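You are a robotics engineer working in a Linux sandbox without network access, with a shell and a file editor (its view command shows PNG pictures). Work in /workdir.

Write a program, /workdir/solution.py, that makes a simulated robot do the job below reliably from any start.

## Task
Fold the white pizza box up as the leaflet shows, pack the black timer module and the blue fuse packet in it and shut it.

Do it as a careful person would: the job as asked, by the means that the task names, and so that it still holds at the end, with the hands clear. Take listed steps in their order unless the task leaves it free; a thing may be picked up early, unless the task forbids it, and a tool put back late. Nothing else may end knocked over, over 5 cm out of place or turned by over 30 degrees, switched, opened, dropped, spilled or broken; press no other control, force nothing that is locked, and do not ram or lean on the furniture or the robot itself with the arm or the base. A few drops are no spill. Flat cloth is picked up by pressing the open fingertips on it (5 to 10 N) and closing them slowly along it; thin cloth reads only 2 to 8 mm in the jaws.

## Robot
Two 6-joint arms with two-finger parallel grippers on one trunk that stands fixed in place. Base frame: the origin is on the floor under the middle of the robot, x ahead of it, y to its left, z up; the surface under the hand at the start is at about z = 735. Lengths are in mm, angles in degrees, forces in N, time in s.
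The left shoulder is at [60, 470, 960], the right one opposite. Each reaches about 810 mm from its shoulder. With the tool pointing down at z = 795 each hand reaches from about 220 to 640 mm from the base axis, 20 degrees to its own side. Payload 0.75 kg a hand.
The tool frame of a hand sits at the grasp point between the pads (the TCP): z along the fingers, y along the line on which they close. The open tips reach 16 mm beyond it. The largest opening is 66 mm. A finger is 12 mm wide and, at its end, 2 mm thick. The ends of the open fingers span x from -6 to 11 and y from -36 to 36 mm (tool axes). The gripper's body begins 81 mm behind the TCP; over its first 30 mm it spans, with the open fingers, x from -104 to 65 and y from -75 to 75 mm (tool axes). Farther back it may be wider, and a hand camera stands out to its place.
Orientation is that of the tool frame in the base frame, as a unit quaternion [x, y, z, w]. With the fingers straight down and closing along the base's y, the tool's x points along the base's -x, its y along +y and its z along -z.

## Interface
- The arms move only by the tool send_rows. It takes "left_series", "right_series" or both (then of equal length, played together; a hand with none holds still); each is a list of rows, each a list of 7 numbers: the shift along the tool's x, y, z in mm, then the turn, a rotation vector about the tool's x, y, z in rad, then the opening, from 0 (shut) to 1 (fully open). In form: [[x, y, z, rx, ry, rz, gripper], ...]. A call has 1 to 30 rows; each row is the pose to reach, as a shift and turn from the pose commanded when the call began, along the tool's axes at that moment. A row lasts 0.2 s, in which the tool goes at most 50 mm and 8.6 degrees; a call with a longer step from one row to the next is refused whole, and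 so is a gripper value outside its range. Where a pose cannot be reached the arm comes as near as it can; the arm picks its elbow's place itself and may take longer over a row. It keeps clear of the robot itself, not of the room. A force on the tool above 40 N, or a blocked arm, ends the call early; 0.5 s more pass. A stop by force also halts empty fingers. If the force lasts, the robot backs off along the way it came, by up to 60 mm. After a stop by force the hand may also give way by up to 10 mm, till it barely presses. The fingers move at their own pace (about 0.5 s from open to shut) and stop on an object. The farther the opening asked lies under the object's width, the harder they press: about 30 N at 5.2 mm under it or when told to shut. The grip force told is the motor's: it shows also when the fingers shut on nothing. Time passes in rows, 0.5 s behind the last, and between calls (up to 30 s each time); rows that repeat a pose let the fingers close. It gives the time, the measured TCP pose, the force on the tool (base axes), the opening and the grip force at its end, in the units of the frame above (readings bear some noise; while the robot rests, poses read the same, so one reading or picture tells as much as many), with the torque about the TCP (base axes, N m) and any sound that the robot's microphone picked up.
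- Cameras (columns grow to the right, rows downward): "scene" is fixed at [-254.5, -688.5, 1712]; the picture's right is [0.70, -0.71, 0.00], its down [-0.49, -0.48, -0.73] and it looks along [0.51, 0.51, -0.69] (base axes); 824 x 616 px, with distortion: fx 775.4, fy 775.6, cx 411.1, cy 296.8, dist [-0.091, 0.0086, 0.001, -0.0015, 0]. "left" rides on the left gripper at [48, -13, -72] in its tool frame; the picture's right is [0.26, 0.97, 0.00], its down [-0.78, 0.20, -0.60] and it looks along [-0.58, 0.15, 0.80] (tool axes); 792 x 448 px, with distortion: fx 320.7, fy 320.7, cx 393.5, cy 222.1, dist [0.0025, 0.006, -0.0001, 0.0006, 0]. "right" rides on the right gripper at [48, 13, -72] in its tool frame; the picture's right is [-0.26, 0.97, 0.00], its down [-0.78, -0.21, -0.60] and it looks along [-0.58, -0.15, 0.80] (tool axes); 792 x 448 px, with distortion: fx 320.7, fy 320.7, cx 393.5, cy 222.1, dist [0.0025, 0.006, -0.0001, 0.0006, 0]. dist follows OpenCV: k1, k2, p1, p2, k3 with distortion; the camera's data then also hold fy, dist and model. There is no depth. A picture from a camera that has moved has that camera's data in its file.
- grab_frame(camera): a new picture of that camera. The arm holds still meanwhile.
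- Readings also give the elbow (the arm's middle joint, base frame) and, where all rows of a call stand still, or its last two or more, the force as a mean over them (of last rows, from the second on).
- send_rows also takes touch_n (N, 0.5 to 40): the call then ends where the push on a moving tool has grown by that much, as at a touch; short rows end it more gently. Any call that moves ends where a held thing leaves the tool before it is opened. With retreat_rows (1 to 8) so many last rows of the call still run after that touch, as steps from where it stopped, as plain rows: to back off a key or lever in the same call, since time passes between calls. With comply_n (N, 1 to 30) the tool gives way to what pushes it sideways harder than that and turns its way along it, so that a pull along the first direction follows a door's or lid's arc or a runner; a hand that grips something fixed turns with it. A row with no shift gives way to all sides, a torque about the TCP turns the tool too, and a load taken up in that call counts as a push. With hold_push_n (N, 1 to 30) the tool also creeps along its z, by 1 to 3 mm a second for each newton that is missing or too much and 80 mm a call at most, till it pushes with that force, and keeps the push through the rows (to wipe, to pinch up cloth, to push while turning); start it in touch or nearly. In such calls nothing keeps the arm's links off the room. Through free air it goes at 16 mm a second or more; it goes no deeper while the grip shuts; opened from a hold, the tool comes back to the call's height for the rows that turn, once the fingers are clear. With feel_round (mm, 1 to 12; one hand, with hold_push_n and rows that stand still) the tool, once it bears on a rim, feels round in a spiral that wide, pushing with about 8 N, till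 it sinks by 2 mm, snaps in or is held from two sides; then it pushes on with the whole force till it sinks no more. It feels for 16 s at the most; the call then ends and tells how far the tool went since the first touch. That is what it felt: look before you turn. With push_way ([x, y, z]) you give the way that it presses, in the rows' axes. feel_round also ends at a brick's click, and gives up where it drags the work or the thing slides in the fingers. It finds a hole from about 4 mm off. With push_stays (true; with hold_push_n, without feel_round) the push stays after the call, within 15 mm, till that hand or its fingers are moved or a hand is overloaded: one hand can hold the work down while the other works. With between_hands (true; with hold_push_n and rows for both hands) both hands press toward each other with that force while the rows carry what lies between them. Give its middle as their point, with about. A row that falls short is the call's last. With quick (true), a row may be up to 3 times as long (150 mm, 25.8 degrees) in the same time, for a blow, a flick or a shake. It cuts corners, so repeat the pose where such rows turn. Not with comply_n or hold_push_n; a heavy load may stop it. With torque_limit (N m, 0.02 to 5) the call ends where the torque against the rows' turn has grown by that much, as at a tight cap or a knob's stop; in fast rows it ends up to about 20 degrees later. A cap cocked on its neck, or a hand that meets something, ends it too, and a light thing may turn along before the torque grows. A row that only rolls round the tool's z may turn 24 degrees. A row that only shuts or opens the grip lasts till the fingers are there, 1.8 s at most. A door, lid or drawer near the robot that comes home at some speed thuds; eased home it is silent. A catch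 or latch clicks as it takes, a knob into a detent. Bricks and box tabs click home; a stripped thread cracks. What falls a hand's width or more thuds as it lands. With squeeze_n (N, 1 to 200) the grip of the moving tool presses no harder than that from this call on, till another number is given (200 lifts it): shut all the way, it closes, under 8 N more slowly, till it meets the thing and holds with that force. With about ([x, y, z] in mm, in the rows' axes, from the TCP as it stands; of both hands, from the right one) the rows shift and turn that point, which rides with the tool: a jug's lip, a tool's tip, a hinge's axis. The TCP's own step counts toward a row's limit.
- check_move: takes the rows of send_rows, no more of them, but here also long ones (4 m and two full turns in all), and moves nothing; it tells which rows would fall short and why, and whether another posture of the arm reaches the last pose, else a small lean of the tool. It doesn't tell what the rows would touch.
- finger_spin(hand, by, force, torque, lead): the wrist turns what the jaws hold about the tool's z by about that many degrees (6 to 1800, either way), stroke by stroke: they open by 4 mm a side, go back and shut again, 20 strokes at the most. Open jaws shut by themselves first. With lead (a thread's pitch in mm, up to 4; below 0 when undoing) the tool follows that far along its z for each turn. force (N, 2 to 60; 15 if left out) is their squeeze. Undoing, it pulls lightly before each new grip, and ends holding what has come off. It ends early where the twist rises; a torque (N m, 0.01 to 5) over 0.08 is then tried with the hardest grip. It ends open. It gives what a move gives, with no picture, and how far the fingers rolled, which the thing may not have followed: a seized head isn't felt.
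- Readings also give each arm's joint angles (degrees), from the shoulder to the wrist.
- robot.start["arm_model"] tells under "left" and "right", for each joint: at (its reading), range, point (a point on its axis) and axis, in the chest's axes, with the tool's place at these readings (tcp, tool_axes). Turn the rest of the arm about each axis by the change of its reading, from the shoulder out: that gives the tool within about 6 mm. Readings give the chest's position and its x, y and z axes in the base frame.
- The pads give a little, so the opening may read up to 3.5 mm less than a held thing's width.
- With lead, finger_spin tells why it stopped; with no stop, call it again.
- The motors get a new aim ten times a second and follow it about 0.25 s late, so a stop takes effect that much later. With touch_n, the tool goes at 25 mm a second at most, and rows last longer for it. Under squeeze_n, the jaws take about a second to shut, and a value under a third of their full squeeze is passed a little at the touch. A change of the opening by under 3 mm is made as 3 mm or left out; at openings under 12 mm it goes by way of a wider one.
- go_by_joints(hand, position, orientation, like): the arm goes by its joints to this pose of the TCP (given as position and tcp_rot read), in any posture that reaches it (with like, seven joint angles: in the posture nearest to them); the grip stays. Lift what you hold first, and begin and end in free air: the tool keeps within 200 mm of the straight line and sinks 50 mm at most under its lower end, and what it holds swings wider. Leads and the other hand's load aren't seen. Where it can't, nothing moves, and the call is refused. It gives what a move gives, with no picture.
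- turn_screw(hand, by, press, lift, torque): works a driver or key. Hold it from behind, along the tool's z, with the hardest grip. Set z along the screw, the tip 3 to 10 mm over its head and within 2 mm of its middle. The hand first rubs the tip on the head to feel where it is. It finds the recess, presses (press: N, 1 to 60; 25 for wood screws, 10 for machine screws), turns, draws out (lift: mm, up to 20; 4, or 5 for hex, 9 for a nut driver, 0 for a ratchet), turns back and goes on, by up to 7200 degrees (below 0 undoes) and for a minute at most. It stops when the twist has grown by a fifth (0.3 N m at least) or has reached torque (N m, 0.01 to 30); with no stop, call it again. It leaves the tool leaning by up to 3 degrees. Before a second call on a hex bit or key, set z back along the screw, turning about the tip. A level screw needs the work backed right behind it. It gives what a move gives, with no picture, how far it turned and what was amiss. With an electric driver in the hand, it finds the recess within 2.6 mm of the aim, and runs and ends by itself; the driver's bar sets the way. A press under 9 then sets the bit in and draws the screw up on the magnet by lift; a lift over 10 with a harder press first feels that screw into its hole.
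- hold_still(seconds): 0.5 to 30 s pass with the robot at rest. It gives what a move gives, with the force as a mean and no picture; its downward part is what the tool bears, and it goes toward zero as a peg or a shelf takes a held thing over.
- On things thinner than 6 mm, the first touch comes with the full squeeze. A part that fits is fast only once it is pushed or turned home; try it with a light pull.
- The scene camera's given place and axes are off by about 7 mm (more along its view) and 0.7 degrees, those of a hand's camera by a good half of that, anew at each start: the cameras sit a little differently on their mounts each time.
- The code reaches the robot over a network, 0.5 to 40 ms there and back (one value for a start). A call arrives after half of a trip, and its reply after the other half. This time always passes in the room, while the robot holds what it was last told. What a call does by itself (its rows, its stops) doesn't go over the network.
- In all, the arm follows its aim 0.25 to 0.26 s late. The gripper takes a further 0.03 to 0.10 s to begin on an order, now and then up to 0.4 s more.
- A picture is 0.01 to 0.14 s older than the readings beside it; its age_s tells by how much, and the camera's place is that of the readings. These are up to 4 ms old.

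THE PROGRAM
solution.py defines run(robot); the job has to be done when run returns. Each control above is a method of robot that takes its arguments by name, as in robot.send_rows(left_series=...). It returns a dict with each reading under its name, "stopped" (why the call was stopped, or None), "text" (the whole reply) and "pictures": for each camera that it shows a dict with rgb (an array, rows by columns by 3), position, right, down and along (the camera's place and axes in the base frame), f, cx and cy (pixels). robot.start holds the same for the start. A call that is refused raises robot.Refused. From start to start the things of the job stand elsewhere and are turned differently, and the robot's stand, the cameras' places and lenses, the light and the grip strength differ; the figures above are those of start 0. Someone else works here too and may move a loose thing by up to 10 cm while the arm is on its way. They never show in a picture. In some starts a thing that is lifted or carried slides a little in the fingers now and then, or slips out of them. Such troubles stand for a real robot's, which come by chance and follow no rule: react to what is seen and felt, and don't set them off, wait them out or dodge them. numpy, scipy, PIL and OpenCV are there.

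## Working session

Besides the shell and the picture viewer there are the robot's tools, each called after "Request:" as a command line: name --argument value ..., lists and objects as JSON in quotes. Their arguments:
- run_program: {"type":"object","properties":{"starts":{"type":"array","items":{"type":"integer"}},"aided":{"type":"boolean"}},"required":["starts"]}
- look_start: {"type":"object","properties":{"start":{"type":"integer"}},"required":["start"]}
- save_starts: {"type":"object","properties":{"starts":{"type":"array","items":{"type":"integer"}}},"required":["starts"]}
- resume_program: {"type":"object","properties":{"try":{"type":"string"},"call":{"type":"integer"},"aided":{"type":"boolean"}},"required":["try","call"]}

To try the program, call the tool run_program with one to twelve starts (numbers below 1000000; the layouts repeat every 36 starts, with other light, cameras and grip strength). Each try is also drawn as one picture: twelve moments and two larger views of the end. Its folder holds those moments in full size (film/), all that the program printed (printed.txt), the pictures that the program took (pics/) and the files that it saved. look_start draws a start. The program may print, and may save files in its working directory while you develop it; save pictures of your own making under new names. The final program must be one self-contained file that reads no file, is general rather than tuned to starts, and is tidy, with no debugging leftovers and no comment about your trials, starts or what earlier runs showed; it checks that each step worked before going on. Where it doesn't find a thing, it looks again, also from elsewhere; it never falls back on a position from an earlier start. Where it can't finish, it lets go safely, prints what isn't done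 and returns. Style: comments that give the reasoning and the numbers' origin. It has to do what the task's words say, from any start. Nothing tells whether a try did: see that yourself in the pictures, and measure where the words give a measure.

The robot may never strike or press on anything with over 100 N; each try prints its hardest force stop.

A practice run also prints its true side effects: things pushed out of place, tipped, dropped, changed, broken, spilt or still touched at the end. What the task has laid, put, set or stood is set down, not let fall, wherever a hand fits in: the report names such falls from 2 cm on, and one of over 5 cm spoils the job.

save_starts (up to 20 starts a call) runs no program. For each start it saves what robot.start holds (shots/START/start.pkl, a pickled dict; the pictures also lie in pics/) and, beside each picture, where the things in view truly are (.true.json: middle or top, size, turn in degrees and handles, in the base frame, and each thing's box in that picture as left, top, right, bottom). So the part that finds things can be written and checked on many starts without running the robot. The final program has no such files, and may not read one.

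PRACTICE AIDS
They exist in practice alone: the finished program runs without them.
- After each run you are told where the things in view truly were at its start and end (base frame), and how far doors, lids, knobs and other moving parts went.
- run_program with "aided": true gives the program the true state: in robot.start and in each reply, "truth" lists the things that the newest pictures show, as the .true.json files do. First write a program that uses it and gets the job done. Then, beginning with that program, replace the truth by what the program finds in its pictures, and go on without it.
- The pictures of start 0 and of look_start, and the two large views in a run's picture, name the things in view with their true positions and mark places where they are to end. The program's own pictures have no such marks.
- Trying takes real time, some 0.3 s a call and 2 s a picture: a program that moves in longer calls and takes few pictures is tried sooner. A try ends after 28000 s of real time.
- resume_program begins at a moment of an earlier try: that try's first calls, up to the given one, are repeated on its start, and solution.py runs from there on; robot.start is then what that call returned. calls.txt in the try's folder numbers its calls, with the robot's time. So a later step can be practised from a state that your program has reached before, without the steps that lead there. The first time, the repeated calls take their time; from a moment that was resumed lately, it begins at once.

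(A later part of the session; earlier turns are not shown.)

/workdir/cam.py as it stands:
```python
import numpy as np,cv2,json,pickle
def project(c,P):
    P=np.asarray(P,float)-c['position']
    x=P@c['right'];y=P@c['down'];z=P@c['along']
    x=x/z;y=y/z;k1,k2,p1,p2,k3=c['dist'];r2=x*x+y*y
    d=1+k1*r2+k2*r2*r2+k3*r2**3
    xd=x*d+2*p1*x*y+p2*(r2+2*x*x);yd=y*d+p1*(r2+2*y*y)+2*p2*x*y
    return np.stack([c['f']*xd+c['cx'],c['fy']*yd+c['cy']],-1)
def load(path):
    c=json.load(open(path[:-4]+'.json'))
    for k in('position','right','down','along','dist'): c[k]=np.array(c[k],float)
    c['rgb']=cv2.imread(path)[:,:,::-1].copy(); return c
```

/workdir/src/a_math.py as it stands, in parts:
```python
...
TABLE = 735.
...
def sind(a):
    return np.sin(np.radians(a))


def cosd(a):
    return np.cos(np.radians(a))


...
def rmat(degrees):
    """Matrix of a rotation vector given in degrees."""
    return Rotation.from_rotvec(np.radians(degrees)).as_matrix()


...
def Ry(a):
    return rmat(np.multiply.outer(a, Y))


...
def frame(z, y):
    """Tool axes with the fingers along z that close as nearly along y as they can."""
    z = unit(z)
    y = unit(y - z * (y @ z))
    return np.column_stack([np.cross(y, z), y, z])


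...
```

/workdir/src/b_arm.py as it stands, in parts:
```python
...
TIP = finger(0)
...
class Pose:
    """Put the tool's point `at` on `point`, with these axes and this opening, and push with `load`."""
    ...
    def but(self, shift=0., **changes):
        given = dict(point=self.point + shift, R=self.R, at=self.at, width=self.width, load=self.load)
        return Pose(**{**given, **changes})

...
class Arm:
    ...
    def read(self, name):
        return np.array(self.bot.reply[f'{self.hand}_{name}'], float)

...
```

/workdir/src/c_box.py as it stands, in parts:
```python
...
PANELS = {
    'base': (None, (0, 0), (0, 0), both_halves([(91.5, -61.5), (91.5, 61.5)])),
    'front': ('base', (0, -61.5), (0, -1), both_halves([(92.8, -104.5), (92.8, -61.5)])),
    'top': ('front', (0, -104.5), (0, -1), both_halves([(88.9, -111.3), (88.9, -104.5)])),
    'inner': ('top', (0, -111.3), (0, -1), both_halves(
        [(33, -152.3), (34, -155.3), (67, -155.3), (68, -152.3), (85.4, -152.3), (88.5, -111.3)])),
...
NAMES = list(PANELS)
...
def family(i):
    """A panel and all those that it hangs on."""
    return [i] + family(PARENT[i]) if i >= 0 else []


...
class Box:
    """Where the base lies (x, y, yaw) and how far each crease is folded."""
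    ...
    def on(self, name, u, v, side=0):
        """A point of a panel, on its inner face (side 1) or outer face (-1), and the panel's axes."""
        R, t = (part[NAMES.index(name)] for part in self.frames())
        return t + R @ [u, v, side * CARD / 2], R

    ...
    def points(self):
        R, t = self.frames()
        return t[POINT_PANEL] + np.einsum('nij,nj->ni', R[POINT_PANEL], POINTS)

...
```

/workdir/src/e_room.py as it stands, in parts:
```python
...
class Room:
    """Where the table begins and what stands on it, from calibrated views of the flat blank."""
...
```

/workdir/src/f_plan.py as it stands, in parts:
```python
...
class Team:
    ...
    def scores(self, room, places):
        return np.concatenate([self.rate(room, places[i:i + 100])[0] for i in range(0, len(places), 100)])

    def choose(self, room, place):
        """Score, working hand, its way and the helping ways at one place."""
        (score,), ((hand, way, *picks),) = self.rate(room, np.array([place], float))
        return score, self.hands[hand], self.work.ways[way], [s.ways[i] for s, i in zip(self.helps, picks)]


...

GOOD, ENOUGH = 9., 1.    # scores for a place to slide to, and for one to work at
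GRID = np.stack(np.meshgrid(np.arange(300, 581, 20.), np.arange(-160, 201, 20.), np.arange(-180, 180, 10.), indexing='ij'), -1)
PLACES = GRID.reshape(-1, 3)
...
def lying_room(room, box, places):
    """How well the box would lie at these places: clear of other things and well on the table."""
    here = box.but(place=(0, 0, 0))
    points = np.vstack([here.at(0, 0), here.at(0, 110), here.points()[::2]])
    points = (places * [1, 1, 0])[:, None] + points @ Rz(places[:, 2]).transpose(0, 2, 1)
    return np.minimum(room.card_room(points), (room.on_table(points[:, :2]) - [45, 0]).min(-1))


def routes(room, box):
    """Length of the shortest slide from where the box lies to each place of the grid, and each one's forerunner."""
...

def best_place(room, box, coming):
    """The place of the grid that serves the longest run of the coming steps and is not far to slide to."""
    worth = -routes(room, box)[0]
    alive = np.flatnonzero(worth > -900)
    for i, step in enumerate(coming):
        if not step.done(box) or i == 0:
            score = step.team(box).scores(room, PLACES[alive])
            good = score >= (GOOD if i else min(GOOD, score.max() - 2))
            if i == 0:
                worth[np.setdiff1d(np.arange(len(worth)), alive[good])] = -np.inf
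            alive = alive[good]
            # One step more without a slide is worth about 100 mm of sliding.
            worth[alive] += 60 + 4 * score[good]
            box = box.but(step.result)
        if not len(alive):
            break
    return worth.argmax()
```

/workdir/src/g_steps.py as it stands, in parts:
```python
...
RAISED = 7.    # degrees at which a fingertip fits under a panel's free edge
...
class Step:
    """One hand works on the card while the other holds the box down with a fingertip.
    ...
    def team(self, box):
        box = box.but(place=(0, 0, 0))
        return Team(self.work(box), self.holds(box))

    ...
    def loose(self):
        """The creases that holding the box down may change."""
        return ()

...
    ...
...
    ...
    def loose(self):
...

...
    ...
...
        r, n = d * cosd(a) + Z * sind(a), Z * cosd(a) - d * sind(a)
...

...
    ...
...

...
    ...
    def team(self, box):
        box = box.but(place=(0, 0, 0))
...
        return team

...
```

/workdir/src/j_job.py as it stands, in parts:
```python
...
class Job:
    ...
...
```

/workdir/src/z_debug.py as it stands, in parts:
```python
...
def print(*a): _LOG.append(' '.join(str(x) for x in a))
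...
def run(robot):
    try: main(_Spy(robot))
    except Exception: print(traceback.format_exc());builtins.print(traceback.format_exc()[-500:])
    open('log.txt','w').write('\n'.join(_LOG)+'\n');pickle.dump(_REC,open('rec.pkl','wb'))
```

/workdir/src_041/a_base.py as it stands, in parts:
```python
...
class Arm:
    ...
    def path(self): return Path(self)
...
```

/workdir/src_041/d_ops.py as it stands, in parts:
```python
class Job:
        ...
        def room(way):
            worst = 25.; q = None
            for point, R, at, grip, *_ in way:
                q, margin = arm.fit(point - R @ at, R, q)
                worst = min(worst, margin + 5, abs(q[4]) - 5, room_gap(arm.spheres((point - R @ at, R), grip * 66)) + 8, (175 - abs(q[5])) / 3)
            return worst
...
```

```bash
    def line_up(self, pose, rows=None):
        Path(self.arm).to(pose, rows).play()
        self.arm.settle()

    def leave(self, path):
        """Play the working hand's way out; the other lets go at its end."""
        path.play(Path(self.helper).wait(len(path) - 2).relax().by(Z * 60))


class Lift(Step):
    """Give a side its first bend: hold it flat and lift the blank by the opposite edge.

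    A flat edge leaves no gap for a finger, so that one is lifted by friction, pushing 7 N against it.
    """
    top = 48.

    def __init__(self, name, far):
        self.name, self.far, self.result = name, far, {name: 14.}
        self.spots = [(np.sign(PANELS[name][1][0]) * 111.5, v) for v in (0, -15, 15)]

    def done(self, box):
        return box.angle[self.name] >= RAISED

    def stages(self, box):
        return 0, self.top / 2, self.top

    def work(self, box):
        flat = box.angle[self.far] < RAISED
        self.ways = {(flat, sign, skew): cost for (sign, skew), cost in SKEWS.items() if not (flat and skew)}
        return super().work(box)

    def moving_card(self, box):
        hinge, d, _ = box.crease(self.name)
        return np.array([[*(hinge + box.V * v + (Z * sind(self.top) - d * cosd(self.top)) * r), 3]
                         for v in range(-150, 250, 25) for r in range(10, 200, 20)])

    def pose(self, box, a, flat, sign, skew):
        hinge, (far_hinge, d, depth) = box.crease(self.name)[0], box.crease(self.far)
        # The lifted side gives way by about a fifth of the angle.
        r, slope = d * cosd(a) + Z * sind(a), 1.2 * a + box.angle[self.far]
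        edge = hinge + r * norm(far_hinge - hinge) + (d * cosd(slope) + Z * sind(slope)) * depth
        if flat:
            return scoop(edge, d, slope, 8 + .3 * a, sign, 0, 0).but(load=.3 * Z - 7 * r)
        return scoop(edge, d, slope, 26, sign, skew, 12 + a / 6)

    def loose(self):
        return self.name, self.far

    def run(self):
        arm, flat, d = self.arm, self.way[0], self.box.crease(self.far)[1]
        self.engage(self.at(0).slack(d * (6 if flat else 18) + Z * 40))
        start = self.at(0)
        self.line_up(start.slack(d * 5 + Z * 10 if flat else d * 16 + Z))
        if flat:
            Path(arm).to(start.but(d * 4, load=-1.5 * Z), 3).wait(1).to(start.but(load=start.load - Z), 4).play()
            for a in (.2, .6, 1.2):    # it slips unless the fingertip leaves the table slowly
                Path(arm).through([self.at(a)]).play()
        path = Path(arm) if flat else Path(arm).to(start, 3)
        path.through(map(self.at, (2, 3, 4.5, 6, 8, *steps(8, self.top, 2.5)))).play()
        path = Path(arm).through(self.at(a).but(load=self.at(a).load * np.interp(a, [15, 30], [0, .5]))
                                 for a in steps(self.top, 13, 5))
        self.leave(path.by(d * 22).by(Z * 30).wait(1))


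class Fold(Step):
    """Get a finger under a raised panel and fold it over to `top`, from where it springs back."""

    def __init__(self, name, spots, top, least, rest):
        self.name, self.spots, self.top, self.least, self.result = name, spots, top, least, {name: rest}

    def done(self, box):
        return box.angle[self.name] >= self.least

    def stages(self, box):
        return box.angle[self.name], 60, 90, self.top

    def pose(self, box, a, sign, skew):
        hinge, d, depth = box.crease(self.name)
        r, n = d * cosd(a) + Z * sind(a), Z * cosd(a) - d * sind(a)
        pose = scoop(hinge + r * depth, d, a, np.interp(a, [20, 90, 172], [26, 6, 28]), sign, skew, 11)
        # Past upright the fingertip itself bears on the panel's outer face.
        point = hinge + r * (depth - 11) - n * CARD / 2 if a > 85 else pose.point
        return pose.but(point=point, load=n * np.interp(a - box.angle[self.name], [0, 20, 160], [0, 2, 4]))

    def loose(self):
        return [NAMES[i] for i in family(NAMES.index(self.name))[:-1]]

    def run(self):
        d = self.box.crease(self.name)[1]
        self.engage(self.at(self.box.angle[self.name]).slack(d * 20 + Z * 30))
        start = self.box.angle[self.name]
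        self.line_up(self.at(start).slack(d * 16 + Z))
        Path(self.arm).to(self.at(start), 3).through(map(self.at, steps(start, self.top, 7))).play()
        self.bot.hold(10)
        self.leave(Path(self.arm).through(self.at(a).slack() for a in steps(self.top, .6 * self.top - 8, 10)).by(Z * 55))


class Ear(Step):
    """Pinch an ear from above and roll the wrist. Pushed from outside, it would only tilt its side wall."""
    push, top = 9., 146.
    ways = {(sign, lean, direction): lean / 4 for sign in (1, -1) for lean in (0, 15, 28)
            for direction in range(0, 360 if lean else 1, 45)}

    def __init__(self, end, tag):
        self.name, self.side, self.result = f'{end} ear{tag}', 'side' + tag, {f'{end} ear{tag}': 86., 'side' + tag: 82.}
        self.s, self.e = int(tag + '1'), -1 if end == 'front' else 1
        self.spots = [(u, v) for v in ((130, 180) if end == 'front' else (-100, -135)) for u in (0, -50 * self.s)]

    def done(self, box):
        return box.angle[self.name] >= 80

    def stages(self, box):
        return np.linspace(box.angle[self.name], self.top, 6)

    def pose(self, box, a, sign, lean, direction, width=0., wall=76.):
        """The side wall leans out to `wall` meanwhile, which lifts the ear's corner off the floor."""
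        side = np.interp(a - box.angle[self.name], [0, 40], [box.angle[self.side], wall])
        point, R = box.but({self.name: a, self.side: side}).on(self.name, 115 * self.s, 93 * self.e)
        z, n = box.R @ Rz(direction) @ X * np.tan(np.radians(lean)) - self.s * R[:, 0], R[:, 2]
        return Pose(point, frame(z - n * (n @ z), n * sign), TIP, width)

    def run(self):
        self.engage(self.at(self.box.angle[self.name], width=26).slack(Z * 35))
        start = self.box.angle[self.name]
        self.line_up(self.at(start, width=26), 4)
        Path(self.arm).through([self.at(start)]).wait(2).play(squeeze_n=200)
        Path(self.arm).through(map(self.at, steps(start, self.top, 7))).play()
        self.bot.hold(8)
        path = Path(self.arm).through(self.at(a, wall=wall) for a, wall in np.linspace((self.top, 76), (.58 * self.top, 84), 9))
        self.leave(path.by(0, 3, width=20).by(Z * 55))


class Tip(Step):
    """Give a panel its first bend: hold it flat and tip the box up by one of its standing walls."""

    def __init__(self, name, spot, handles, top):
        self.name, self.spots, self.top, self.result = name, [spot], top, {name: 16.}
        # The hand may `follow` only part of the box's turn, but then it twists the wall.
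        self.ways = {(handle, sign, lean, follow): abs(lean) / 6 + 15 * (1 - follow) + cost for handle, cost in handles.items()
                     for sign, lean, follow in product((1, -1), (0, 15, -15, 30, -30), (1, .7))}

    def done(self, box):
        return box.angle[self.name] >= RAISED + 2

    def stages(self, box):
        return 0, self.top / 2, self.top

    def turn(self, box, a):
        hinge, d, _ = box.crease(self.name)
        return hinge, rmat(np.cross(Z, d) * a)

    def moving_card(self, box):
        (hinge, T), card = self.turn(box, self.top), box.but({self.name: 0}).standing()
        return np.vstack([card, np.insert(hinge + (card[:, :3] - hinge) @ T.T, 3, 3., axis=1)])

    def pose(self, box, a, handle, sign, lean, follow, width=0.):
        (point, R), (hinge, T) = box.on(*handle), self.turn(box, a)
        n = R[:, 2]
        point = point + n * 3.4 * (handle[0] == 'front')    # the middle of the double wall
        R = self.turn(box, a * follow)[1] @ frame(n * n[2] - Z, n * sign) @ Ry(lean * sign)
        return Pose(hinge + T @ (point - hinge), R, TIP, width)

    def loose(self):
        return [NAMES[i] for i in family(NAMES.index(self.name))[:-1]]

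    def run(self):
        arm, back = self.arm, -self.at(0).R[:, 2]
        self.engage(self.at(0, width=30).slack(back * 35))
        self.line_up(self.at(0, width=30), 4)
        Path(arm).through([self.at(0)]).wait(2).play(squeeze_n=6)
        Path(arm).through(self.at(a).but(load=2 * Z) for a in steps(0, self.top, 4)).play()
        self.bot.hold(3)
        Path(arm).through(map(self.at, steps(self.top, .45 * self.top, 5))).play()
        Path(self.helper).relax().by(Z * 60).play()    # held any longer, the panel would be bent flat again
        Path(arm).through(map(self.at, steps(.45 * self.top, 0, 5))).by(0, 3, width=28).by(back * 45).play(squeeze_n=200)


class Roll(Step):
    """Raise the front wall, curl the inner wall over the ears and push its tabs into the slots.

    The inner finger leads the inner wall; the outer one comes to back the front wall. The stage
    `a` is the sum of the three creases' angles.
    """
    push, name, result = 16., 'front', {'front': 90., 'top': 90., 'inner': 90.}
    spots = [(0, 28), (20, 28), (-20, 28)]
    ways = {(u, *way): cost for u in (20, -20) for way, cost in SKEWS.items()}

    def done(self, box):
        return self.start(box) > 250 and box.angle['front'] > 83

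    def start(self, box):
        return sum(box.angle[name] for name in self.result)

    def stages(self, box):
        return np.linspace(self.start(box), 270, 7)

    def pose(self, box, a, u, sign, skew):
        V, start = box.V, self.start(box)
        front = min(box.angle['front'] + a - start, 90)
        bent = box.but({'front': front, 'top': (a - front) / 2, 'inner': (a - front) / 2})
        point, R = bent.on('inner', u, -141.3, -1)
        if a < 76:
            point = bent.on('inner', u, -152.3, -1)[0] + 11 * (V * sind(14) - Z * cosd(14))
        tilt = np.interp(a, [90, 180, 200, 225, 250], [35, 20, 8, -2, -3])
        width = np.interp(a, [45, 90, 150, 180], [14, 66, 66, 46]) if a < 190 else (box.local(point)[1] + 64) / cosd(tilt)
        load = R[:, 2] * min(np.interp(a, [85, 100], [2.5, 6]), (a - start) / 10) + V * np.interp(a, [190, 250], [0, 6])
        return Pose(point, leaning(V, tilt, sign * V) @ Ry(skew), finger(sign, width + 3 * (a < 150)), width, load)

    def ridge(self, box, u, tilt, sign, skew):
        """The shut fingers on an end of the wall's top, leaning in along it."""
        way = -np.sign(u) * box.U
        return Pose(box.at(u, -55.5, 49), leaning(way, tilt, sign * way) @ Ry(skew))

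    def team(self, box):
        box = box.but(place=(0, 0, 0))
        ways = {(u, tilt, sign, skew): abs(tilt - 25) / 5 + abs(skew) / 5
                for u, tilt, sign, skew in product((-72, 72), (25, 35), (1, -1), (0, 10, -10))}
        team = Team(self.work(box), self.holds(box), Strokes(ways, lambda *way: [self.ridge(box, *way)], box.standing()))
        team.gaps[1] = gaps(team.work.balls[:, -1], team.helps[1].balls[:, 0]) + 5    # it comes only at the end
        return team

    def loose(self):
        return tuple(self.result)

    def run(self):
        arm, helper, V = self.arm, self.helper, self.box.V
        self.engage(self.at(self.start(self.box)).slack(Z * 30 - V * 20))
        start = self.start(self.box)
        self.line_up(self.at(start).slack(Z * 12 * (start > 90) - V * 16))
        Path(arm).to(self.at(start), 3).through(map(self.at, steps(start, 270, 6))).play()
        Path(arm).through([self.at(270).but(width=0.)]).wait(2).play(squeeze_n=16)
        # The tabs click in only if the wall is pressed down while the pinching fingers slide down it.
        ridge = self.ridge(self.box, *self.helps[1])
        back, side = -ridge.R[:, 2], self.box.U * np.sign(self.helps[1][0])
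        Path(helper).relax().by(Z * 70).over(ridge.slack(side * 20 + V * 90 + Z * 40), 80).to(ridge.slack(back * 30)).to(ridge.slack(Z * 6)).play()
        helper.settle()
        self.bot.heard, pinch = '', Pose(arm.point(), arm.goal.R)
        Path(helper).to(ridge.but(load=-Z * 20), 5).wait(1).play()
        for force in (8, 14, 20, 26):
            Path(arm).to(pinch.but(load=-Z * force), 2).wait(3).play()
            if self.bot.heard.count('click') >= 2:
                break
        Path(arm).to(Pose(arm.point(), pinch.R), 3).by(0, 3, width=40).wait(1).play(squeeze_n=200)
        Path(helper).relax().by(back * 40).play()
        Path(arm).by(Z * 60).play()


class Raise(Step):
    """Swing the back wall and the lid up, leading them by the flap's outer face.

    The fingertip sticks to the card and would buckle the lid if it crept toward the crease, so
    it runs on a spiral that widens by 2.5 mm.
    """
    name, top, result = 'back', 100., {'back': 45., 'lid': 4.}
    spots = [(u, v) for v in (0, 15) for u in (0, -30, 30)]

    def done(self, box):
        return box.angle['back'] >= 33

    def stages(self, box):
        return box.angle['back'], self.top / 2, self.top

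    def moving_card(self, box):
        return swept([box, box.but({'back': 90})])

    def pose(self, box, a, sign, skew):
        raised = box.but({'back': min(a, 90), 'lid': box.angle['lid'] + max(a - 90, 0)})
        _, along, n = raised.on('lid', 0, 0)[1].T
        point = raised.on('flap', 0, 225.7, -1)[0] + along * np.interp(a, [0, 90], [1, 3.5])
        R = leaning(-box.V, np.interp(a, [0, 30, 70], [38, 30, 18]), sign * box.V) @ Ry(skew)
        return Pose(point, R, finger(sign), OPEN, n * np.interp(a - box.angle['back'], [0, 15], [0, 1.8]))

    def run(self):
        V = self.box.V
        self.engage(self.at(self.box.angle['back']).slack(V * 22 + Z * 55))
        start = self.box.angle['back']
        self.line_up(self.at(start).slack(V * 16))
        Path(self.arm).to(self.at(start), 3).through(map(self.at, steps(start, self.top, 4))).play()
        self.bot.hold(8)
        self.leave(Path(self.arm).through(self.at(a).slack() for a in steps(self.top, 36, 8)).by(V * 12).by(Z * 70))


class Shut(Step):
    """Lead the lid over, tuck the flap in behind the front wall and press the lid home.

    The stage `a` is the sum of the back wall's and the lid's angles. From 150 on the hand forks
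    the box's back corner: one finger lies on the lid, the other backs the back wall.
    """
    name, result = 'lid', {'back': 88., 'lid': 92., 'flap': 87., 'wing-': 90., 'wing+': 90.}
    # The tucking fingertip's track (v, h), the lid's stage there, and how much harder it pushes.
    TUCK = ((-66, 73, 158, 1), (-58, 68, 159, 3), (-52, 64, 160, 2), (-49, 62, 160, 0), (-49.5, 55, 163, 0), (-50, 50, 166, 0))

    def done(self, box):
        return box.angle['back'] >= 82 and box.angle['back'] + box.angle['lid'] >= 174

    def start(self, box):
        return box.angle['back'] + .7 * box.angle['lid']

    def pose(self, box, a, sign, skew):
        V, start = box.V, self.start(box)
        bent = box.but({'back': min(a, 90), 'lid': max(a - 90, 0)})
        point, R = bent.on('lid', 0, 104.7 + np.interp(a, [80, 140, 148], [100, 104, 55]), -1)
        if a < 81:
            point = bent.on('lid', 0, 217.7, -1)[0] - np.interp(a, [45, 81], [16, 13]) * (V * sind(9) + Z * cosd(9))
        width, tilt = np.interp(a, [160, 170], [60, OPEN]), np.interp(a, [100, 135, 148, 158], [30, 22, 22, 30])
        force = min(np.interp(a, [90, 140, 148], [2, 2.8, 5]), (a - start) / 20)
        load = unit(R[:, 2] - Z * np.interp(a, [100, 140], [0, 1])) * force
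        return Pose(point, leaning(-V, tilt, sign * V) @ Ry(skew), finger(-sign, width + 2), width, load)

    def tucker(self, box, v, h, sign, skew):
        return Pose(box.at(0, v, h), leaning(box.V, 45, sign * box.V) @ Ry(skew))

    def team(self, box):
        box = box.but(place=(0, 0, 0))
        lead = Strokes(SKEWS, lambda *way: [self.pose(box, a, *way) for a in (self.start(box), 135, 158, 166)], box.standing()[:0])
        tuck = Strokes(SKEWS, lambda *way: [self.tucker(box, *spot, *way) for spot in ((-56, WALL), (-56, WALL), (-88, 78), (-50, 50))],
                       box.standing()[:0])
        return Team(lead, tuck)

    def hold_pose(self):
        return self.tucker(self.box, -56, WALL + .5, *self.helps[0])

    def run(self):
        arm, helper, V = self.arm, self.helper, self.box.V
        self.engage(self.at(self.start(self.box)).slack(V * 22 + Z * 10))
        box, start = self.box, self.start(self.box)
        Path(arm).to(self.at(start), 3).through(map(self.at, (*steps(start, 140, 4), *steps(140, 148, 1)))).play()
        Path(helper).relax().by(Z * 6).by(Z * 8 - V * 35).to(self.tucker(box, -88, 78, *self.helps[0])).play()
        Path(arm).through(map(self.at, steps(148, 158, 4))).play()
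        helper.settle()
        force = lift = 0
        for v, h, a, harder in self.TUCK:
            force, lid = min(force + harder, 6), self.at(a)
            tuck = self.tucker(box, v, h + lift, *self.helps[0]).but(load=V * force)
            Path(helper).to(tuck, 2).play(Path(arm).to(lid.but(load=lid.load - V * force), 2))
            # The box may shift between the hands, so the tuck is measured from the finger on the back wall.
            got, wall = box.local(helper.point()), box.local(arm.point(finger(self.way[0], lid.width)))
            if v > -60:
                force += .2 * ((v - 63) - (got[1] - wall[1]))
                lift += .7 * (h - got[2])
        Path(helper).relax().by(Z * 5 - V * 25).play(Path(arm).to(lid, 2))
        path = Path(arm).through(self.at(a).but(load=-6 * Z) for a in (170, 174, 178, 181))
        path.to(path.end.but(load=-14 * Z), 4).play()
        self.bot.hold(10)
        Path(arm).relax().by(Z * 8 + V * 3, 3).by(Z * 45 + V * 10, 5).play()


class Slide:
    """Drag the box along with a fingertip of each hand; card grips the pads twice as well as the mat."""
    push = 9.
    SPOTS = {(0, 165): 'lid', (-55, 185): 'lid', (55, 185): 'lid', (-60, 83): 'back', (60, 83): 'back', (-113, 0): 'side-',
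             (113, 0): 'side+', (-65, -90): 'front', (65, -90): 'front', (0, -15): 'base', (-45, 0): 'base', (45, 0): 'base'}

    def __init__(self, room, box, move):
        self.move, self.score = move, -np.inf
        boxes = [box.but(place=box.place + move * t) for t in np.linspace(0, 1, 7)]
        lying = lying_room(room, box, np.array([b.place for b in boxes]))
        if lying.min() < min(lying[0], lying[-1], 8) - 3:
            return
        spots = [spot for spot, name in self.SPOTS.items() if box.on(name, *spot)[0][2] < TABLE + 28 and box.angle[name] < 25]
        strokes = []
        for directions in ((-80, -45, -10), (10, 45, 80)):
            ways = {way: abs(way[2] - 27) / 8 for way in fingertip_ways(spots, directions, (10, 20, 32), (0,))}
            strokes.append(Strokes(ways, lambda spot, *way: [fingertip(b.at(*spot, CARD), *way) for b in boxes[::3]], np.zeros((0, 4)), True))
            for k, b in enumerate(boxes[::3]):
                strokes[-1].clear = np.minimum(strokes[-1].clear, gaps(strokes[-1].balls[:, k], b.standing()[None])[:, 0] + 10)
        team = Team(*strokes, hands=('left',))
        # The farther apart the fingertips are, the better they steer.
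        team.gaps[0] = np.minimum(team.gaps[0], (cdist(*(s.point[:, 0] for s in strokes)) - 60) / 7)
        self.score, _, left, (right,) = team.choose(room, (0, 0, 0))
        self.ways = left, right

    def perform(self, eyes):
        arms, height = eyes.bot.arms, eyes.headroom()

        def tips(t):
            box = eyes.box.but(place=eyes.box.place + self.move * t)
            return [fingertip(box.at(*spot, CARD), *way) for spot, *way in self.ways]
        eyes.bot.play([Path(arm).over(tip.slack(Z * 25), height) for arm, tip in zip(arms, tips(0))])
        eyes.glance(arms[0])
        paths = [Path(arm).to(tip.slack(Z * 6), 2).to(tip.but(load=-Z * self.push), 4) for arm, tip in zip(arms, tips(0))]
        eyes.bot.play(paths)
        paths, rows = [Path(arm) for arm in arms], int(norm(self.move * SLIDE_MM) / 8) + 3
        for t in np.arange(1, rows + 1) / rows:
            for path, tip in zip(paths, tips(t)):
                along = tip.point - path.end.point
                path.append(tip.but(load=(.35 * along / max(norm(along), 2) - Z) * self.push))    # 0.35: friction on the mat
        eyes.bot.play([path.to(path.end.but(load=-Z * self.push), 1).relax().by(Z * 40) for path in paths])
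        eyes.box = eyes.box.but(place=eyes.box.place + self.move)
EOF
cat > src/j_job.py <<'EOF'


# ---------------------------------------------------------------- the job
def leaflet(box):
    """The stages of the job in the leaflet's order. Within a stage the first step that is missing comes next."""
    near, far = '-+' if cosd(box.place[2]) > 0 else '+-'
    s = {'-': -1, '+': 1}
    walls = {('side' + tag, 115 * s[tag], 38): 0 for tag in s}
    return [
        [Lift('side' + near, 'side' + far), Lift('side' + far, 'side' + near),
         *(Fold('side' + tag, [(-20 * s[tag], 0), (-40 * s[tag], 0)], 140, 76, 82.) for tag in (near, far))],
        [Ear('front', far), Ear('front', near)],
        [Ear('back', near), Ear('back', far)],
        [Tip('front', (0, -88), walls, 42), Roll()],
        # The flap is left springy, at about 55 degrees: its push on the front wall is what keeps the lid shut.
        [Tip('flap', (0, 238), walls, 42), Fold('flap', [(0, 140), (0, 125), (-40, 130), (40, 130)], 97, 42, 54.)],
        [*(Tip('wing' + tag, (106 * s[tag], 170), {('side' + other, -115 * s[tag], 38): 0, ('front', -65 * s[tag], -84): 6}, 50)
           for tag, other in (far + near, near + far)),
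         *(Fold('wing' + tag, [(-u * s[tag], v) for u, v in ((20, 140), (10, 160), (-10, 130), (45, 135))], 158, 88, 95.)
           for tag in (far, near))],
        [Raise()],
        [Shut()]]


class Job:
    def __init__(self, robot):
        self.bot = Bot(robot)
        self.eyes = Eyes(self.bot)

    def attempt(self, action, *changes):
        """Do something, get the hands out of it if it goes wrong, and look at what came of it."""
        try:
            action()
        except Trouble as trouble:
            print('Trying again:', trouble)
            self.let_go()
        self.eyes.look(*changes)

    def let_go(self):
        for _ in range(2):
            try:
                paths = [Path(arm).by(0, 4, width=max(arm.width, 20) if arm.goal.width == 0 else arm.goal.width) for arm in self.bot.arms]
                return self.bot.play([path.by(-path.end.R[:, 2] * 30).by(Z * 50) for path in paths], squeeze_n=200)
            except Trouble:
                pass

    def move_box(self, coming):
        """Slide the box to a place that suits the coming steps, in as few strokes as the arms allow."""
        eyes = self.eyes
        goal = best_place(eyes.room, eyes.box, coming)
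        print('goal', PLACES[goal])
        for _ in range(10):
            off = norm(difference(PLACES[goal], eyes.box.place) * SLIDE_MM)
            if off < 10 or off < 25 and coming[0].team(eyes.box).choose(eyes.room, eyes.box.place)[0] >= GOOD:
                return
            before, route = routes(eyes.room, eyes.box)[1], [goal]
            while before[route[-1]] >= 0:
                route.append(before[route[-1]])
            targets = dict.fromkeys(route[int(part * (len(route) - 1))] for part in (0, .3, .5, .7, .85))
            slides = []
            for target in targets:
                slides.append(Slide(eyes.room, eyes.box, difference(PLACES[target], eyes.box.place)))
                if slides[-1].score > ENOUGH:
                    break
            slide = max(slides, key=lambda s: s.score)
            if slide.score < -10:
                return
            print('slide', slide.move, round(slide.score), slide.ways)
            self.attempt(lambda: slide.perform(eyes))

    def finish(self, stage, later):
        eyes = self.eyes
        for _ in range(2 * len(stage) + 3):
            missing = [step for step in stage if not step.done(eyes.box)]
            if not missing:
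                return
            step = missing[0]
            score, *plan = step.team(eyes.box).choose(eyes.room, eyes.box.place)
            if score < ENOUGH or lying_room(eyes.room, eyes.box, eyes.box.place[None])[0] < 4:
                self.move_box(missing + later)
                score, *plan = step.team(eyes.box).choose(eyes.room, eyes.box.place)
            print('STEP', step, round(score), plan)
            if score > -15:
                self.attempt(lambda: step.perform(eyes, *plan), step.result)
        if not all(step.done(eyes.box) for step in stage):
            raise Trouble(f'this step did not work: {step}')
EOF
python3 - <<'EOF'
s=open('/workdir/src/e_room.py').read()
s+='''
    def headroom(self):
        """A height at which the fingertips pass over the box."""
        return max(self.box.points()[:, 2].max() - TABLE + 35, 70)

    def glance(self, arm, loose=()):
        """Check and sharpen the box's place with the camera of a hand that is already near it."""
        views = [self.view(arm.hand)]
        box = refine(views, self.box, dict.fromkeys(loose, 4), (5, 3, 2), (2, 2, 1))
        confirmed, expected = (n.sum() for n in agreement(views, box))
        if confirmed > .6 * expected:
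            self.box = box
        elif expected > 25 and confirmed < .3 * expected:
            raise Trouble('the box is no longer where it was')

    def look(self, result=()):
        """Find the box again from above, after a step that should have brought its creases to `result`."""
        for turn in (0, 25, -25):
            self.bot.play([Path(arm).over(self.look_pose(arm, turn), self.headroom()).wait(1) for arm in self.bot.arms])
            box = track([self.view(arm.hand) for arm in self.bot.arms], self.box, dict(result))
            if box:
                self.box = box
                return
        raise Trouble('the box was not found again')
'''
open('/workdir/src/e_room.py','w').write(s)
s=open('/workdir/src/d_vision.py').read()
s=s.replace('def refine(views, box, spread, widths):','def refine(views, box, spread, widths, place_spread=(20, 20, 10)):').replace('[20, 20, 10, *(spread','[*place_spread, *(spread')
s+='''

def track(views, box, result):
    """The box that the views show, given the last one and the angles that some creases should have now."""
    box = search_place(views, box.but(result), 40, 14, 2.5)
    box = refine(views, box, dict.fromkeys(result, 10), (4, 3, 2))
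    for name in sorted(result, key=NAMES.index):
        box = search_angles(views, box, name, [{name: a} for a in range(-3, 150, 3)])
    return refine(views, box, dict.fromkeys(NAMES, 4), (2, 1.4))
'''
open('/workdir/src/d_vision.py','w').write(s)
EOF
cat > tmp/t3.py <<'EOF'
import sys;sys.path.insert(0,'/workdir')
from lib import *
st=pickle.load(open('runs/042_start17/state.pkl','rb'))
room=Room.__new__(Room);room.__dict__.update(st['room']);room.line=np.array([0,270.]);room.to_any[:]=300;room.to_tall[:]=300
box=Box((410,115,47));places=[(410,115,47)]*6+[(397,68,11)]*2+[(390,50,-10)]*2+[(450,-30,20)]*8
for step,place in zip(sum(leaflet(box),[]),places):
    t=time.time();team=step.team(box);t1=time.time()-t;c=team.choose(room,place)
    i=team.work.ways.index(c[2]);j=team.helps[0].ways.index(c[3][0]);P=np.array([place],float);o='left' if c[1]=='right' else 'right'
    print(step,round(c[0],1),c[1:],'work',team.work.rate(room,c[1],P)[0][0,i].round(),team.work.clear[i].round(),'help',team.helps[0].rate(room,o,P)[0][0,j].round(),team.helps[0].clear[j].round(),'gap',team.gaps[0][i,j].round(),round(t1,2))
    box=box.but(step.result)
EOF
python3 tmp/t3.py 2>&1 | sed 's/np.float64//g'
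```

```text
lift side- 11.1 ('left', (True, 1, 0), [(((-111.5), 0), 0, 27, 0)]) work 11.0 85.0 help 13.0 36.0 gap 74.0 0.05
lift side+ -9.3 ('right', (False, -1, 15), [(((111.5), 0), 240, 27, -90)]) work -6.0 72.0 help 18.0 34.0 gap 94.0 0.09
fold side- -10.0 ('right', (-1, 15), [((40, 0), 210, 27, -90)]) work -7.0 72.0 help 15.0 48.0 gap 15.0 0.06
fold side+ 1.1 ('left', (1, 0), [((-40, 0), 0, 40, 0)]) work 7.0 73.0 help 4.0 9.0 gap 30.0 0.07
ear front ear+ -6.1 ('left', (-1, 15, 270), [((-50, 130), 30, 40, 0)]) work -2.0 43.0 help 0.0 14.0 gap 70.0 0.5
ear front ear- 4.1 ('right', (1, 0, 0), [((0, 130), 180, 27, -90)]) work 4.0 59.0 help 22.0 26.0 gap 57.0 0.39
ear back ear- 10.5 ('left', (1, 0, 0), [((0, -100), 30, 27, 0)]) work 11.0 70.0 help 13.0 31.0 gap 23.0 0.4
ear back ear+ -1.0 ('left', (-1, 0, 0), [((-50, -135), 0, 27, -90)]) work -1.0 70.0 help 18.0 58.0 gap 104.0 0.4
tip front 9.8 ('left', (('side-', -115, 38), 1, -15, 1), [((0, -88), 90, 27, 90)]) work 12.0 61.0 help 15.0 34.0 gap 30.0 0.09
roll front -5.7 ('right', (20, 1, 0), [((0, 28), 270, 40, -90), (-72, 35, 1, -10)]) work -6.0 54.0 help 12.0 28.0 gap 8.0 0.24
tip flap 4.1 ('right', (('side-', -115, 38), 1, 30, 0.7), [((0, 238), 240, 15, -90)]) work 14.0 47.0 help 24.0 74.0 gap 104.0 0.09
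fold flap -1.0 ('left', (1, 0), [((-40, 130), 30, 40, 0)]) work 8.0 74.0 help 3.0 19.0 gap 6.0 0.16
tip wing+ -26.9 ('right', (('front', -65, -84), -1, -30, 0.7), [((106, 170), 270, 15, -90)]) work -11.0 62.0 help 14.0 25.0 gap 104.0 0.1
tip wing- -4.9 ('left', (('side+', 115, 38), -1, 30, 1), [((-106, 170), 60, 27, -90)]) work 0.0 58.0 help 6.0 36.0 gap 7.0 0.1
fold wing+ -1.4 ('left', (1, -15), [((-20, 140), 30, 40, 0)]) work 5.0 52.0 help 3.0 21.0 gap 26.0 0.15
fold wing- -2.6 ('left', (-1, 0), [((-10, 130), 60, 40, 90)]) work 19.0 68.0 help 1.0 4.0 gap 5.0 0.15
raise back 4.6 ('left', (-1, 30), [((0, 0), 30, 27, 90)]) work 11.0 45.0 help 11.0 11.0 gap 17.0 0.32
shut lid 8.8 ('left', (1, 0), [(1, -15)]) work 13.0 98.0 help 12.0 67.0 gap 59.0 0.01
```

```bash
cd /workdir; cat >> tmp/t2.py <<'EOF'
EOF
sed -i 's|    acc=np.zeros|    pickle.dump(dict(cal=[a.cal for a in bot.arms],room=room.__dict__,place=E.box.place),open(f"tmp/room_{run.split(chr(116))[-1]}.pkl","wb"))\n    acc=np.zeros|' tmp/t2.py; python3 tmp/t2.py 042_start33 042_start17 >/dev/null; ls tmp/room*
cat > tmp/t4.py <<'EOF'
import sys;sys.path.insert(0,'/workdir')
from lib import *
for n in sys.argv[1:]:
    st=pickle.load(open(f'tmp/room_{n}.pkl','rb'));room=Room.__new__(Room);room.__dict__.update(st['room'])
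    box=Box(st['place']);print('==',n,box.place)
    for step in sum(leaflet(box),[]):
        t=time.time();ok=np.flatnonzero((lying_room(room,box,PLACES)>14)&(np.abs(PLACES[:,2])<=90));team=step.team(box);sc=team.scores(room,PLACES[ok])
        o=np.argsort(-sc)[:3];print(f'{str(step):16}',len(ok),(sc>9).sum(),(sc>4).sum(),(sc>0).sum(),' '.join(f'{sc[i]:.0f}@{PLACES[ok[i]].astype(int)}' for i in o),round(time.time()-t,1))
        box=box.but(step.result)
EOF
python3 tmp/t4.py 33 17
```

```text
tmp/room_17.pkl
tmp/room_33.pkl
== 33 [402.   38.2  -3.9]
lift side-       1461 61 148 247 20@[360 -20 -90] 20@[360   0 -90] 20@[360 -20 -80] 1.8
lift side+       1477 172 347 488 20@[380 -20 -90] 20@[360 -40 -90] 20@[380   0 -90] 1.6
fold side-       1481 33 150 390 13@[360   0 -90] 13@[380   0 -90] 13@[360  20 -90] 1.2
fold side+       1527 0 79 248 8@[360  40 -80] 8@[360  60 -90] 8@[360  40 -90] 1.4
ear front ear+   1591 69 164 235 16@[360 -20 -50] 15@[360 -40 -50] 14@[360   0 -50] 3.1
ear front ear-   1593 159 308 431 22@[380   0  20] 21@[380 -20  20] 21@[400   0  20] 3.4
ear back ear-    1593 590 905 1093 22@[360 -20 -40] 22@[360 -20 -30] 22@[380 -20 -40] 3.3
ear back ear+    1593 44 169 303 14@[380 -60 -90] 13@[340 140   0] 13@[360 140  10] 3.1
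tip front        1594 320 517 769 18@[360  20 -50] 17@[380 -20 -60] 17@[380   0 -60] 1.3
roll front       1637 0 14 49 5@[380 -20 -30] 5@[380   0 -20] 5@[340 -20 -30] 2.3
tip flap         2274 128 249 340 20@[460 -60  50] 20@[480 -60  50] 19@[480 -60  60] 1.7
fold flap        2277 3 152 318 9@[500 -60  60] 9@[520 -80  60] 9@[ 380 -100   10] 3.1
tip wing+        2402 0 5 62 5@[ 360 -100    0] 5@[ 340 -100    0] 5@[340 -80 -20] 1.5
tip wing-        2402 35 197 414 16@[340 -80 -30] 16@[340 -60 -30] 15@[340 -80 -20] 1.7
fold wing+       2402 134 301 438 17@[440 -60  80] 17@[460 -60  80] 17@[440 -40  80] 3.3
fold wing-       2482 24 193 336 12@[480  60  90] 12@[440  80  90] 12@[460  40  90] 3.5
raise back       2553 112 307 516 12@[340 -40 -20] 12@[340 -40 -10] 12@[340 -20 -10] 5.1
shut lid         3033 270 596 878 20@[360 -20   0] 20@[360   0   0] 19@[340 -40   0] 0.9
== 17 [476.3  26.7  -2.2]
lift side-       817 3 21 56 13@[440 -20 -90] 11@[440   0 -90] 10@[440 -20 -80] 1.0
lift side+       826 52 105 153 17@[440 -20 -80] 16@[440   0 -90] 16@[440   0 -80] 0.8
fold side-       843 0 28 127 8@[440 -20 -70] 8@[440   0 -90] 7@[440 -20 -50] 0.7
fold side+       884 0 10 71 6@[440   0 -80] 5@[440 -20 -90] 5@[440   0 -90] 0.9
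ear front ear+   969 0 19 64 8@[440 -20 -60] 8@[440 -60 -50] 8@[440 -40 -50] 1.9
ear front ear-   970 43 100 165 19@[440   0  30] 18@[440   0  20] 17@[460   0  30] 2.0
ear back ear-    972 171 276 392 18@[440   0 -30] 18@[440   0 -20] 18@[440  20 -20] 1.9
ear back ear+    973 0 2 29 5@[440 160  20] 4@[440 140  20] 4@[460  80  40] 1.8
tip front        974 69 160 247 15@[440  40 -40] 14@[480  20 -50] 14@[440   0 -50] 0.8
roll front       996 0 0 11 3@[440 -20 -20] 2@[440 -40 -40] 1@[440 -20 -30] 1.4
tip flap         1295 6 23 49 14@[ 460 -100   20] 12@[500 -80  30] 12@[460 -80  20] 1.1
fold flap        1296 0 59 166 8@[520   0  90] 8@[540 -20  90] 8@[560 -40  80] 1.8
tip wing+        1356 0 0 0 -4@[ 440 -100   10] -5@[440 -60   0] -6@[440 -80  10] 1.0
tip wing-        1360 0 3 34 8@[440 -60 -50] 7@[440 -60 -40] 6@[440 -40 -50] 0.9
fold wing+       1360 25 108 204 14@[520 -20  90] 12@[540 -40  80] 12@[520 -40  90] 2.1
fold wing-       1409 3 97 147 10@[500  40  80] 9@[520  40  90] 9@[520  20  80] 2.0
raise back       1409 5 41 124 11@[440   0  20] 10@[440   0  10] 10@[460   0  20] 2.6
shut lid         1717 32 142 287 14@[440  40 -10] 14@[440   0 -10] 13@[440   0   0] 0.6
```

```bash
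cd /workdir; python3 - <<'EOF'
s=open('src/f_plan.py').read()
s=s.replace("GOOD, ENOUGH = 9., 1.    # scores for a place to slide to, and for one to work at\n","")
s=s[:s.index('def best_place')]+'''def best_place(room, box, coming):
    """The place of the grid that serves the longest run of the coming steps and is not far to slide to,
    and its score for the first of them. A score of 0 will do; 8 allows for a slide that ends a little off."""
    worth = -routes(room, box)[0]
    alive = np.flatnonzero(worth > min(-600, worth.max() - 300))
    first = np.full(len(PLACES), -np.inf)
    first[alive] = coming[0].team(box).scores(room, PLACES[alive])
    alive = np.flatnonzero(first >= min(8, first.max() - 3))
    goals, worth = alive, worth + 6 * first
    for done, step in zip(coming, coming[1:]):
        box = box.but(done.result)
        if len(alive) and not step.done(box):
            score = step.team(box).scores(room, PLACES[alive])
            alive, score = alive[score > 3], score[score > 3]
            worth[alive] += 100 + 4 * score    # a slide saved is worth 100 mm of sliding
    goal = goals[worth[goals].argmax()]
    return goal, first[goal]
'''
open('src/f_plan.py','w').write(s)
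s=open('src/j_job.py').read()
s=s.replace('''        goal = best_place(eyes.room, eyes.box, coming)
        print('goal', PLACES[goal])
''','''        goal, promised = best_place(eyes.room, eyes.box, coming)
        print('goal', PLACES[goal], round(promised))
''').replace("if off < 10 or off < 25 and coming[0].team(eyes.box).choose(eyes.room, eyes.box.place)[0] >= GOOD:","if off < 8 or off < 30 and coming[0].team(eyes.box).choose(eyes.room, eyes.box.place)[0] > promised - 5:").replace("slides[-1].score > ENOUGH","slides[-1].score > 0").replace("if score < ENOUGH or","if score < 0 or")
old=s[s.index("        [*(Tip('wing'"):s.index("         *(Fold('wing'")]
s=s.replace(old,"        [Lift('wing' + near, 'wing' + far), Lift('wing' + far, 'wing' + near),\n")
s=s.replace("walls = {('side' + tag, 115 * s[tag], 38): 0 for tag in s}\n    ","").replace(", walls, 42)",")")
open('src/j_job.py','w').write(s)
s=open('src/g_steps.py').read()
s=s.replace("self.spots = [(np.sign(PANELS[name][1][0]) * 111.5, v) for v in (0, -15, 15)]","""_, (u, v), (s, _), _ = PANELS[name]
        self.spots = [(u + 19 * s, v + shift) for shift in (0, -12, 12)]""")
s=s.replace('''        return np.array([[*(hinge + box.V * v + (Z * sind(self.top) - d * cosd(self.top)) * r), 3]
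                         for v in range(-150, 250, 25) for r in range(10, 200, 20)])
''','''        card = hinge + (box.but({self.name: 0}).points() - hinge) @ rmat(np.cross(Z, d) * self.top).T
        return np.insert(card[card[:, 2] > TABLE + 8], 3, 3., axis=1)
''')
old=s[s.index('    def __init__(self, name, spot, handles, top):'):s.index('    def done(self, box):\n        return box.angle[self.name] >= RAISED + 2')]
s=s.replace(old,'''    top = 42.
    ways = {(s, sign, lean): abs(lean) / 6 for s, sign, lean in product((1, -1), (1, -1), (0, 15, -15, 30, -30))}

    def __init__(self, name, spot):
        self.name, self.spots, self.result = name, [spot], {name: 16.}

''').replace('by one of its standing walls."""\n\n','by one of its side walls."""\n')
old=s[s.index('    def pose(self, box, a, handle, sign'):s.index('    def loose(self):\n        return [NAMES[i] for i in family(NAMES.index(self.name))[:-1]]\n\n    def run(self):\n        arm, back')]
s=s.replace(old,'''    def pose(self, box, a, s, sign, lean, width=0.):
        (point, R), (hinge, T) = box.on('side+' if s > 0 else 'side-', 115 * s, 38), self.turn(box, a)
        n = R[:, 2]
        return Pose(hinge + T @ (point - hinge), T @ frame(n * n[2] - Z, n * sign) @ Ry(lean * sign), TIP, width)

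''')
open('src/g_steps.py','w').write(s)
EOF
cat > tmp/t5.py <<'EOF'
import sys;sys.path.insert(0,'/workdir')
from lib import *
for n in sys.argv[1:]:
    st=pickle.load(open(f'tmp/room_{n}.pkl','rb'));room=Room.__new__(Room);room.__dict__.update(st['room'])
    class E: pass
    J=Job.__new__(Job);J.eyes=e=E();e.room=room;e.box=Box(st['place']);e.look=lambda *a:None;print('==',n,e.box.place);t=time.time()
    def sl(self,eyes): eyes.box=eyes.box.but(place=eyes.box.place+self.move)
    Slide.perform=sl
    def pf(self,eyes,*a): eyes.box=eyes.box.but(self.result)
    Step.perform=pf
    L=leaflet(e.box)
    for i,stage in enumerate(L): J.finish(stage,sum(L[i+1:],[]))
    print(time.time()-t)
EOF
python3 tmp/t5.py 33 17 2>&1 | sed 's/np.float64//g' | cut -c1-150
```

```text
== 33 [402.   38.2  -3.9]
goal [360. -20. -70.] 17
slide [-42.  -58.2 -66.1] 6 (((-60, 83), -10, 32, 0), ((65, -90), 10, 32, 0))
STEP lift side- 17 ['right', (True, -1, 0), [((-110.5, 0), 330, 15, -90)]]
STEP lift side+ 17 ['left', (False, 1, 15), [((110.5, 0), 90, 15, 0)]]
STEP fold side- 9 ['left', (1, 15), [((40, 0), 150, 27, 90)]]
STEP fold side+ 5 ['right', (-1, 0), [((-40, 0), 30, 27, 90)]]
STEP ear front ear+ 9 ['right', (1, 15, 135), [((-50, 130), 30, 27, 0)]]
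STEP ear front ear- 4 ['left', (1, 0, 0), [((50, 130), 120, 27, 0)]]
STEP ear back ear- 18 ['left', (-1, 0, 0), [((50, -100), 180, 15, 90)]]
STEP ear back ear+ 5 ['right', (1, 15, 135), [((0, -100), 0, 27, -90)]]
STEP tip front 15 ['left', (-1, -1, 0), [((0, -88), 120, 15, 90)]]
goal [360. -20. -50.] 4
slide [ 0.  0. 20.] 10 (((-45, 0), -80, 20, 0), ((65, -90), 10, 32, 0))
STEP roll front 4 ['right', (20, 1, 30), [((0, 28), 0, 27, 0), (-72, 25, -1, 0)]]
goal [480. -60.  50.] 20
slide [120. -40. 100.] 12 (((-55, 185), -80, 20, 0), ((-45, 0), 45, 20, 0))
STEP tip flap 20 ['right', (-1, -1, 0), [((0, 238), 300, 15, 0)]]
STEP fold flap 7 ['left', (1, 30), [((-40, 130), 30, 27, 0)]]
STEP lift wing- 15 ['left', (True, 1, 0), [((-105.9, 173), 30, 15, 0)]]
STEP lift wing+ 12 ['right', (False, -1, 30), [((105.9, 173), 240, 15, 0)]]
STEP fold wing+ 10 ['left', (1, 0), [((-45, 135), 30, 27, 90)]]
STEP fold wing- 7 ['right', (1, 0), [((45, 135), 210, 27, 0)]]
goal [420. -20.  20.] 11
slide [-60.  40. -30.] 14 (((0, 165), -10, 20, 0), ((-45, 0), 45, 20, 0))
STEP raise back 11 ['left', (1, 0), [((0, 0), 30, 27, 90)]]
STEP shut lid 11 ['left', (1, 0), [(1, -15)]]
28.628021955490112
== 17 [476.3  26.7  -2.2]
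goal [440. -20. -80.] 10
slide [-36.3 -46.7 -77.8] 4 (((-113, 0), -80, 32, 0), ((0, -15), 45, 32, 0))
STEP lift side- 10 ['right', (True, -1, 0), [((-110.5, 0), 0, 27, -90)]]
STEP lift side+ 16 ['left', (False, 1, 0), [((110.5, -12), 120, 15, 0)]]
STEP fold side- 6 ['left', (1, 0), [((40, 0), 180, 27, 90)]]
STEP fold side+ 5 ['right', (-1, 0), [((-40, 0), 30, 27, 90)]]
STEP ear front ear+ 1 ['right', (-1, 0, 0), [((-50, 130), 30, 40, 0)]]
goal [440. -40. -30.] 9
slide [  0. -20.  50.] 7 (((-45, 0), -45, 20, 0), ((65, -90), 10, 20, 0))
STEP ear front ear- 9 ['right', (-1, 0, 0), [((0, 130), 0, 27, 0)]]
STEP ear back ear- 14 ['left', (-1, 0, 0), [((0, -100), 120, 27, 90)]]
goal [ 440.   40. -120.] 9
slide [  0.  80. -90.] 3 (((-45, 0), -10, 32, 0), ((45, 0), 80, 32, 0))
STEP ear back ear+ 9 ['right', (1, 0, 0), [((-50, -100), 30, 15, -90)]]
STEP tip front 9 ['right', (1, 1, 0), [((0, -88), 30, 27, -90)]]
goal [ 460.   20. -100.] 1
slide [ 20. -20.  20.] 7 (((-65, -90), -80, 32, 0), ((45, 0), 45, 32, 0))
STEP roll front 1 ['left', (-20, 1, -15), [((20, 28), 150, 27, 0), (72, 35, 1, 0)]]
goal [560.  80. 130.] 13
slide [ 40.  20. -20.] 3 (((-45, 0), -45, 20, 0), ((45, 0), 45, 32, 0))
slide [ 40.  40. -20.] -1 (((0, -15), -80, 32, 0), ((60, 83), 45, 32, 0))
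slide [ 20.  20. -30.] -1 (((0, -15), -80, 32, 0), ((60, 83), 45, 32, 0))
slide [  0.   0. -50.] 3 (((45, 0), -80, 32, 0), ((55, 185), 10, 32, 0))
slide [  0. -20. -10.] 10 (((60, 83), -10, 32, 0), ((-55, 185), 45, 20, 0))
STEP tip flap 13 ['left', (1, 1, 0), [((0, 238), 270, 15, 0)]]
STEP fold flap 5 ['right', (-1, 15), [((40, 130), 180, 27, -90)]]
STEP lift wing- 12 ['left', (True, 1, 0), [((-105.9, 173), 300, 27, 90)]]
STEP lift wing+ 5 ['right', (False, -1, -15), [((105.9, 161), 210, 27, 0)]]
STEP fold wing+ 3 ['left', (1, 0), [((-45, 135), 300, 27, 90)]]
STEP fold wing- 5 ['right', (-1, -15), [((45, 135), 180, 27, 0)]]
goal [440.  20. 160.] 9
slide [-120.  -60.   30.] 8 (((45, 0), -45, 20, 0), ((-55, 185), 45, 20, 0))
STEP raise back 9 ['right', (-1, 0), [((0, 0), 150, 27, -90)]]
STEP shut lid 9 ['right', (-1, 0), [(-1, -15)]]
27.160186290740967
```

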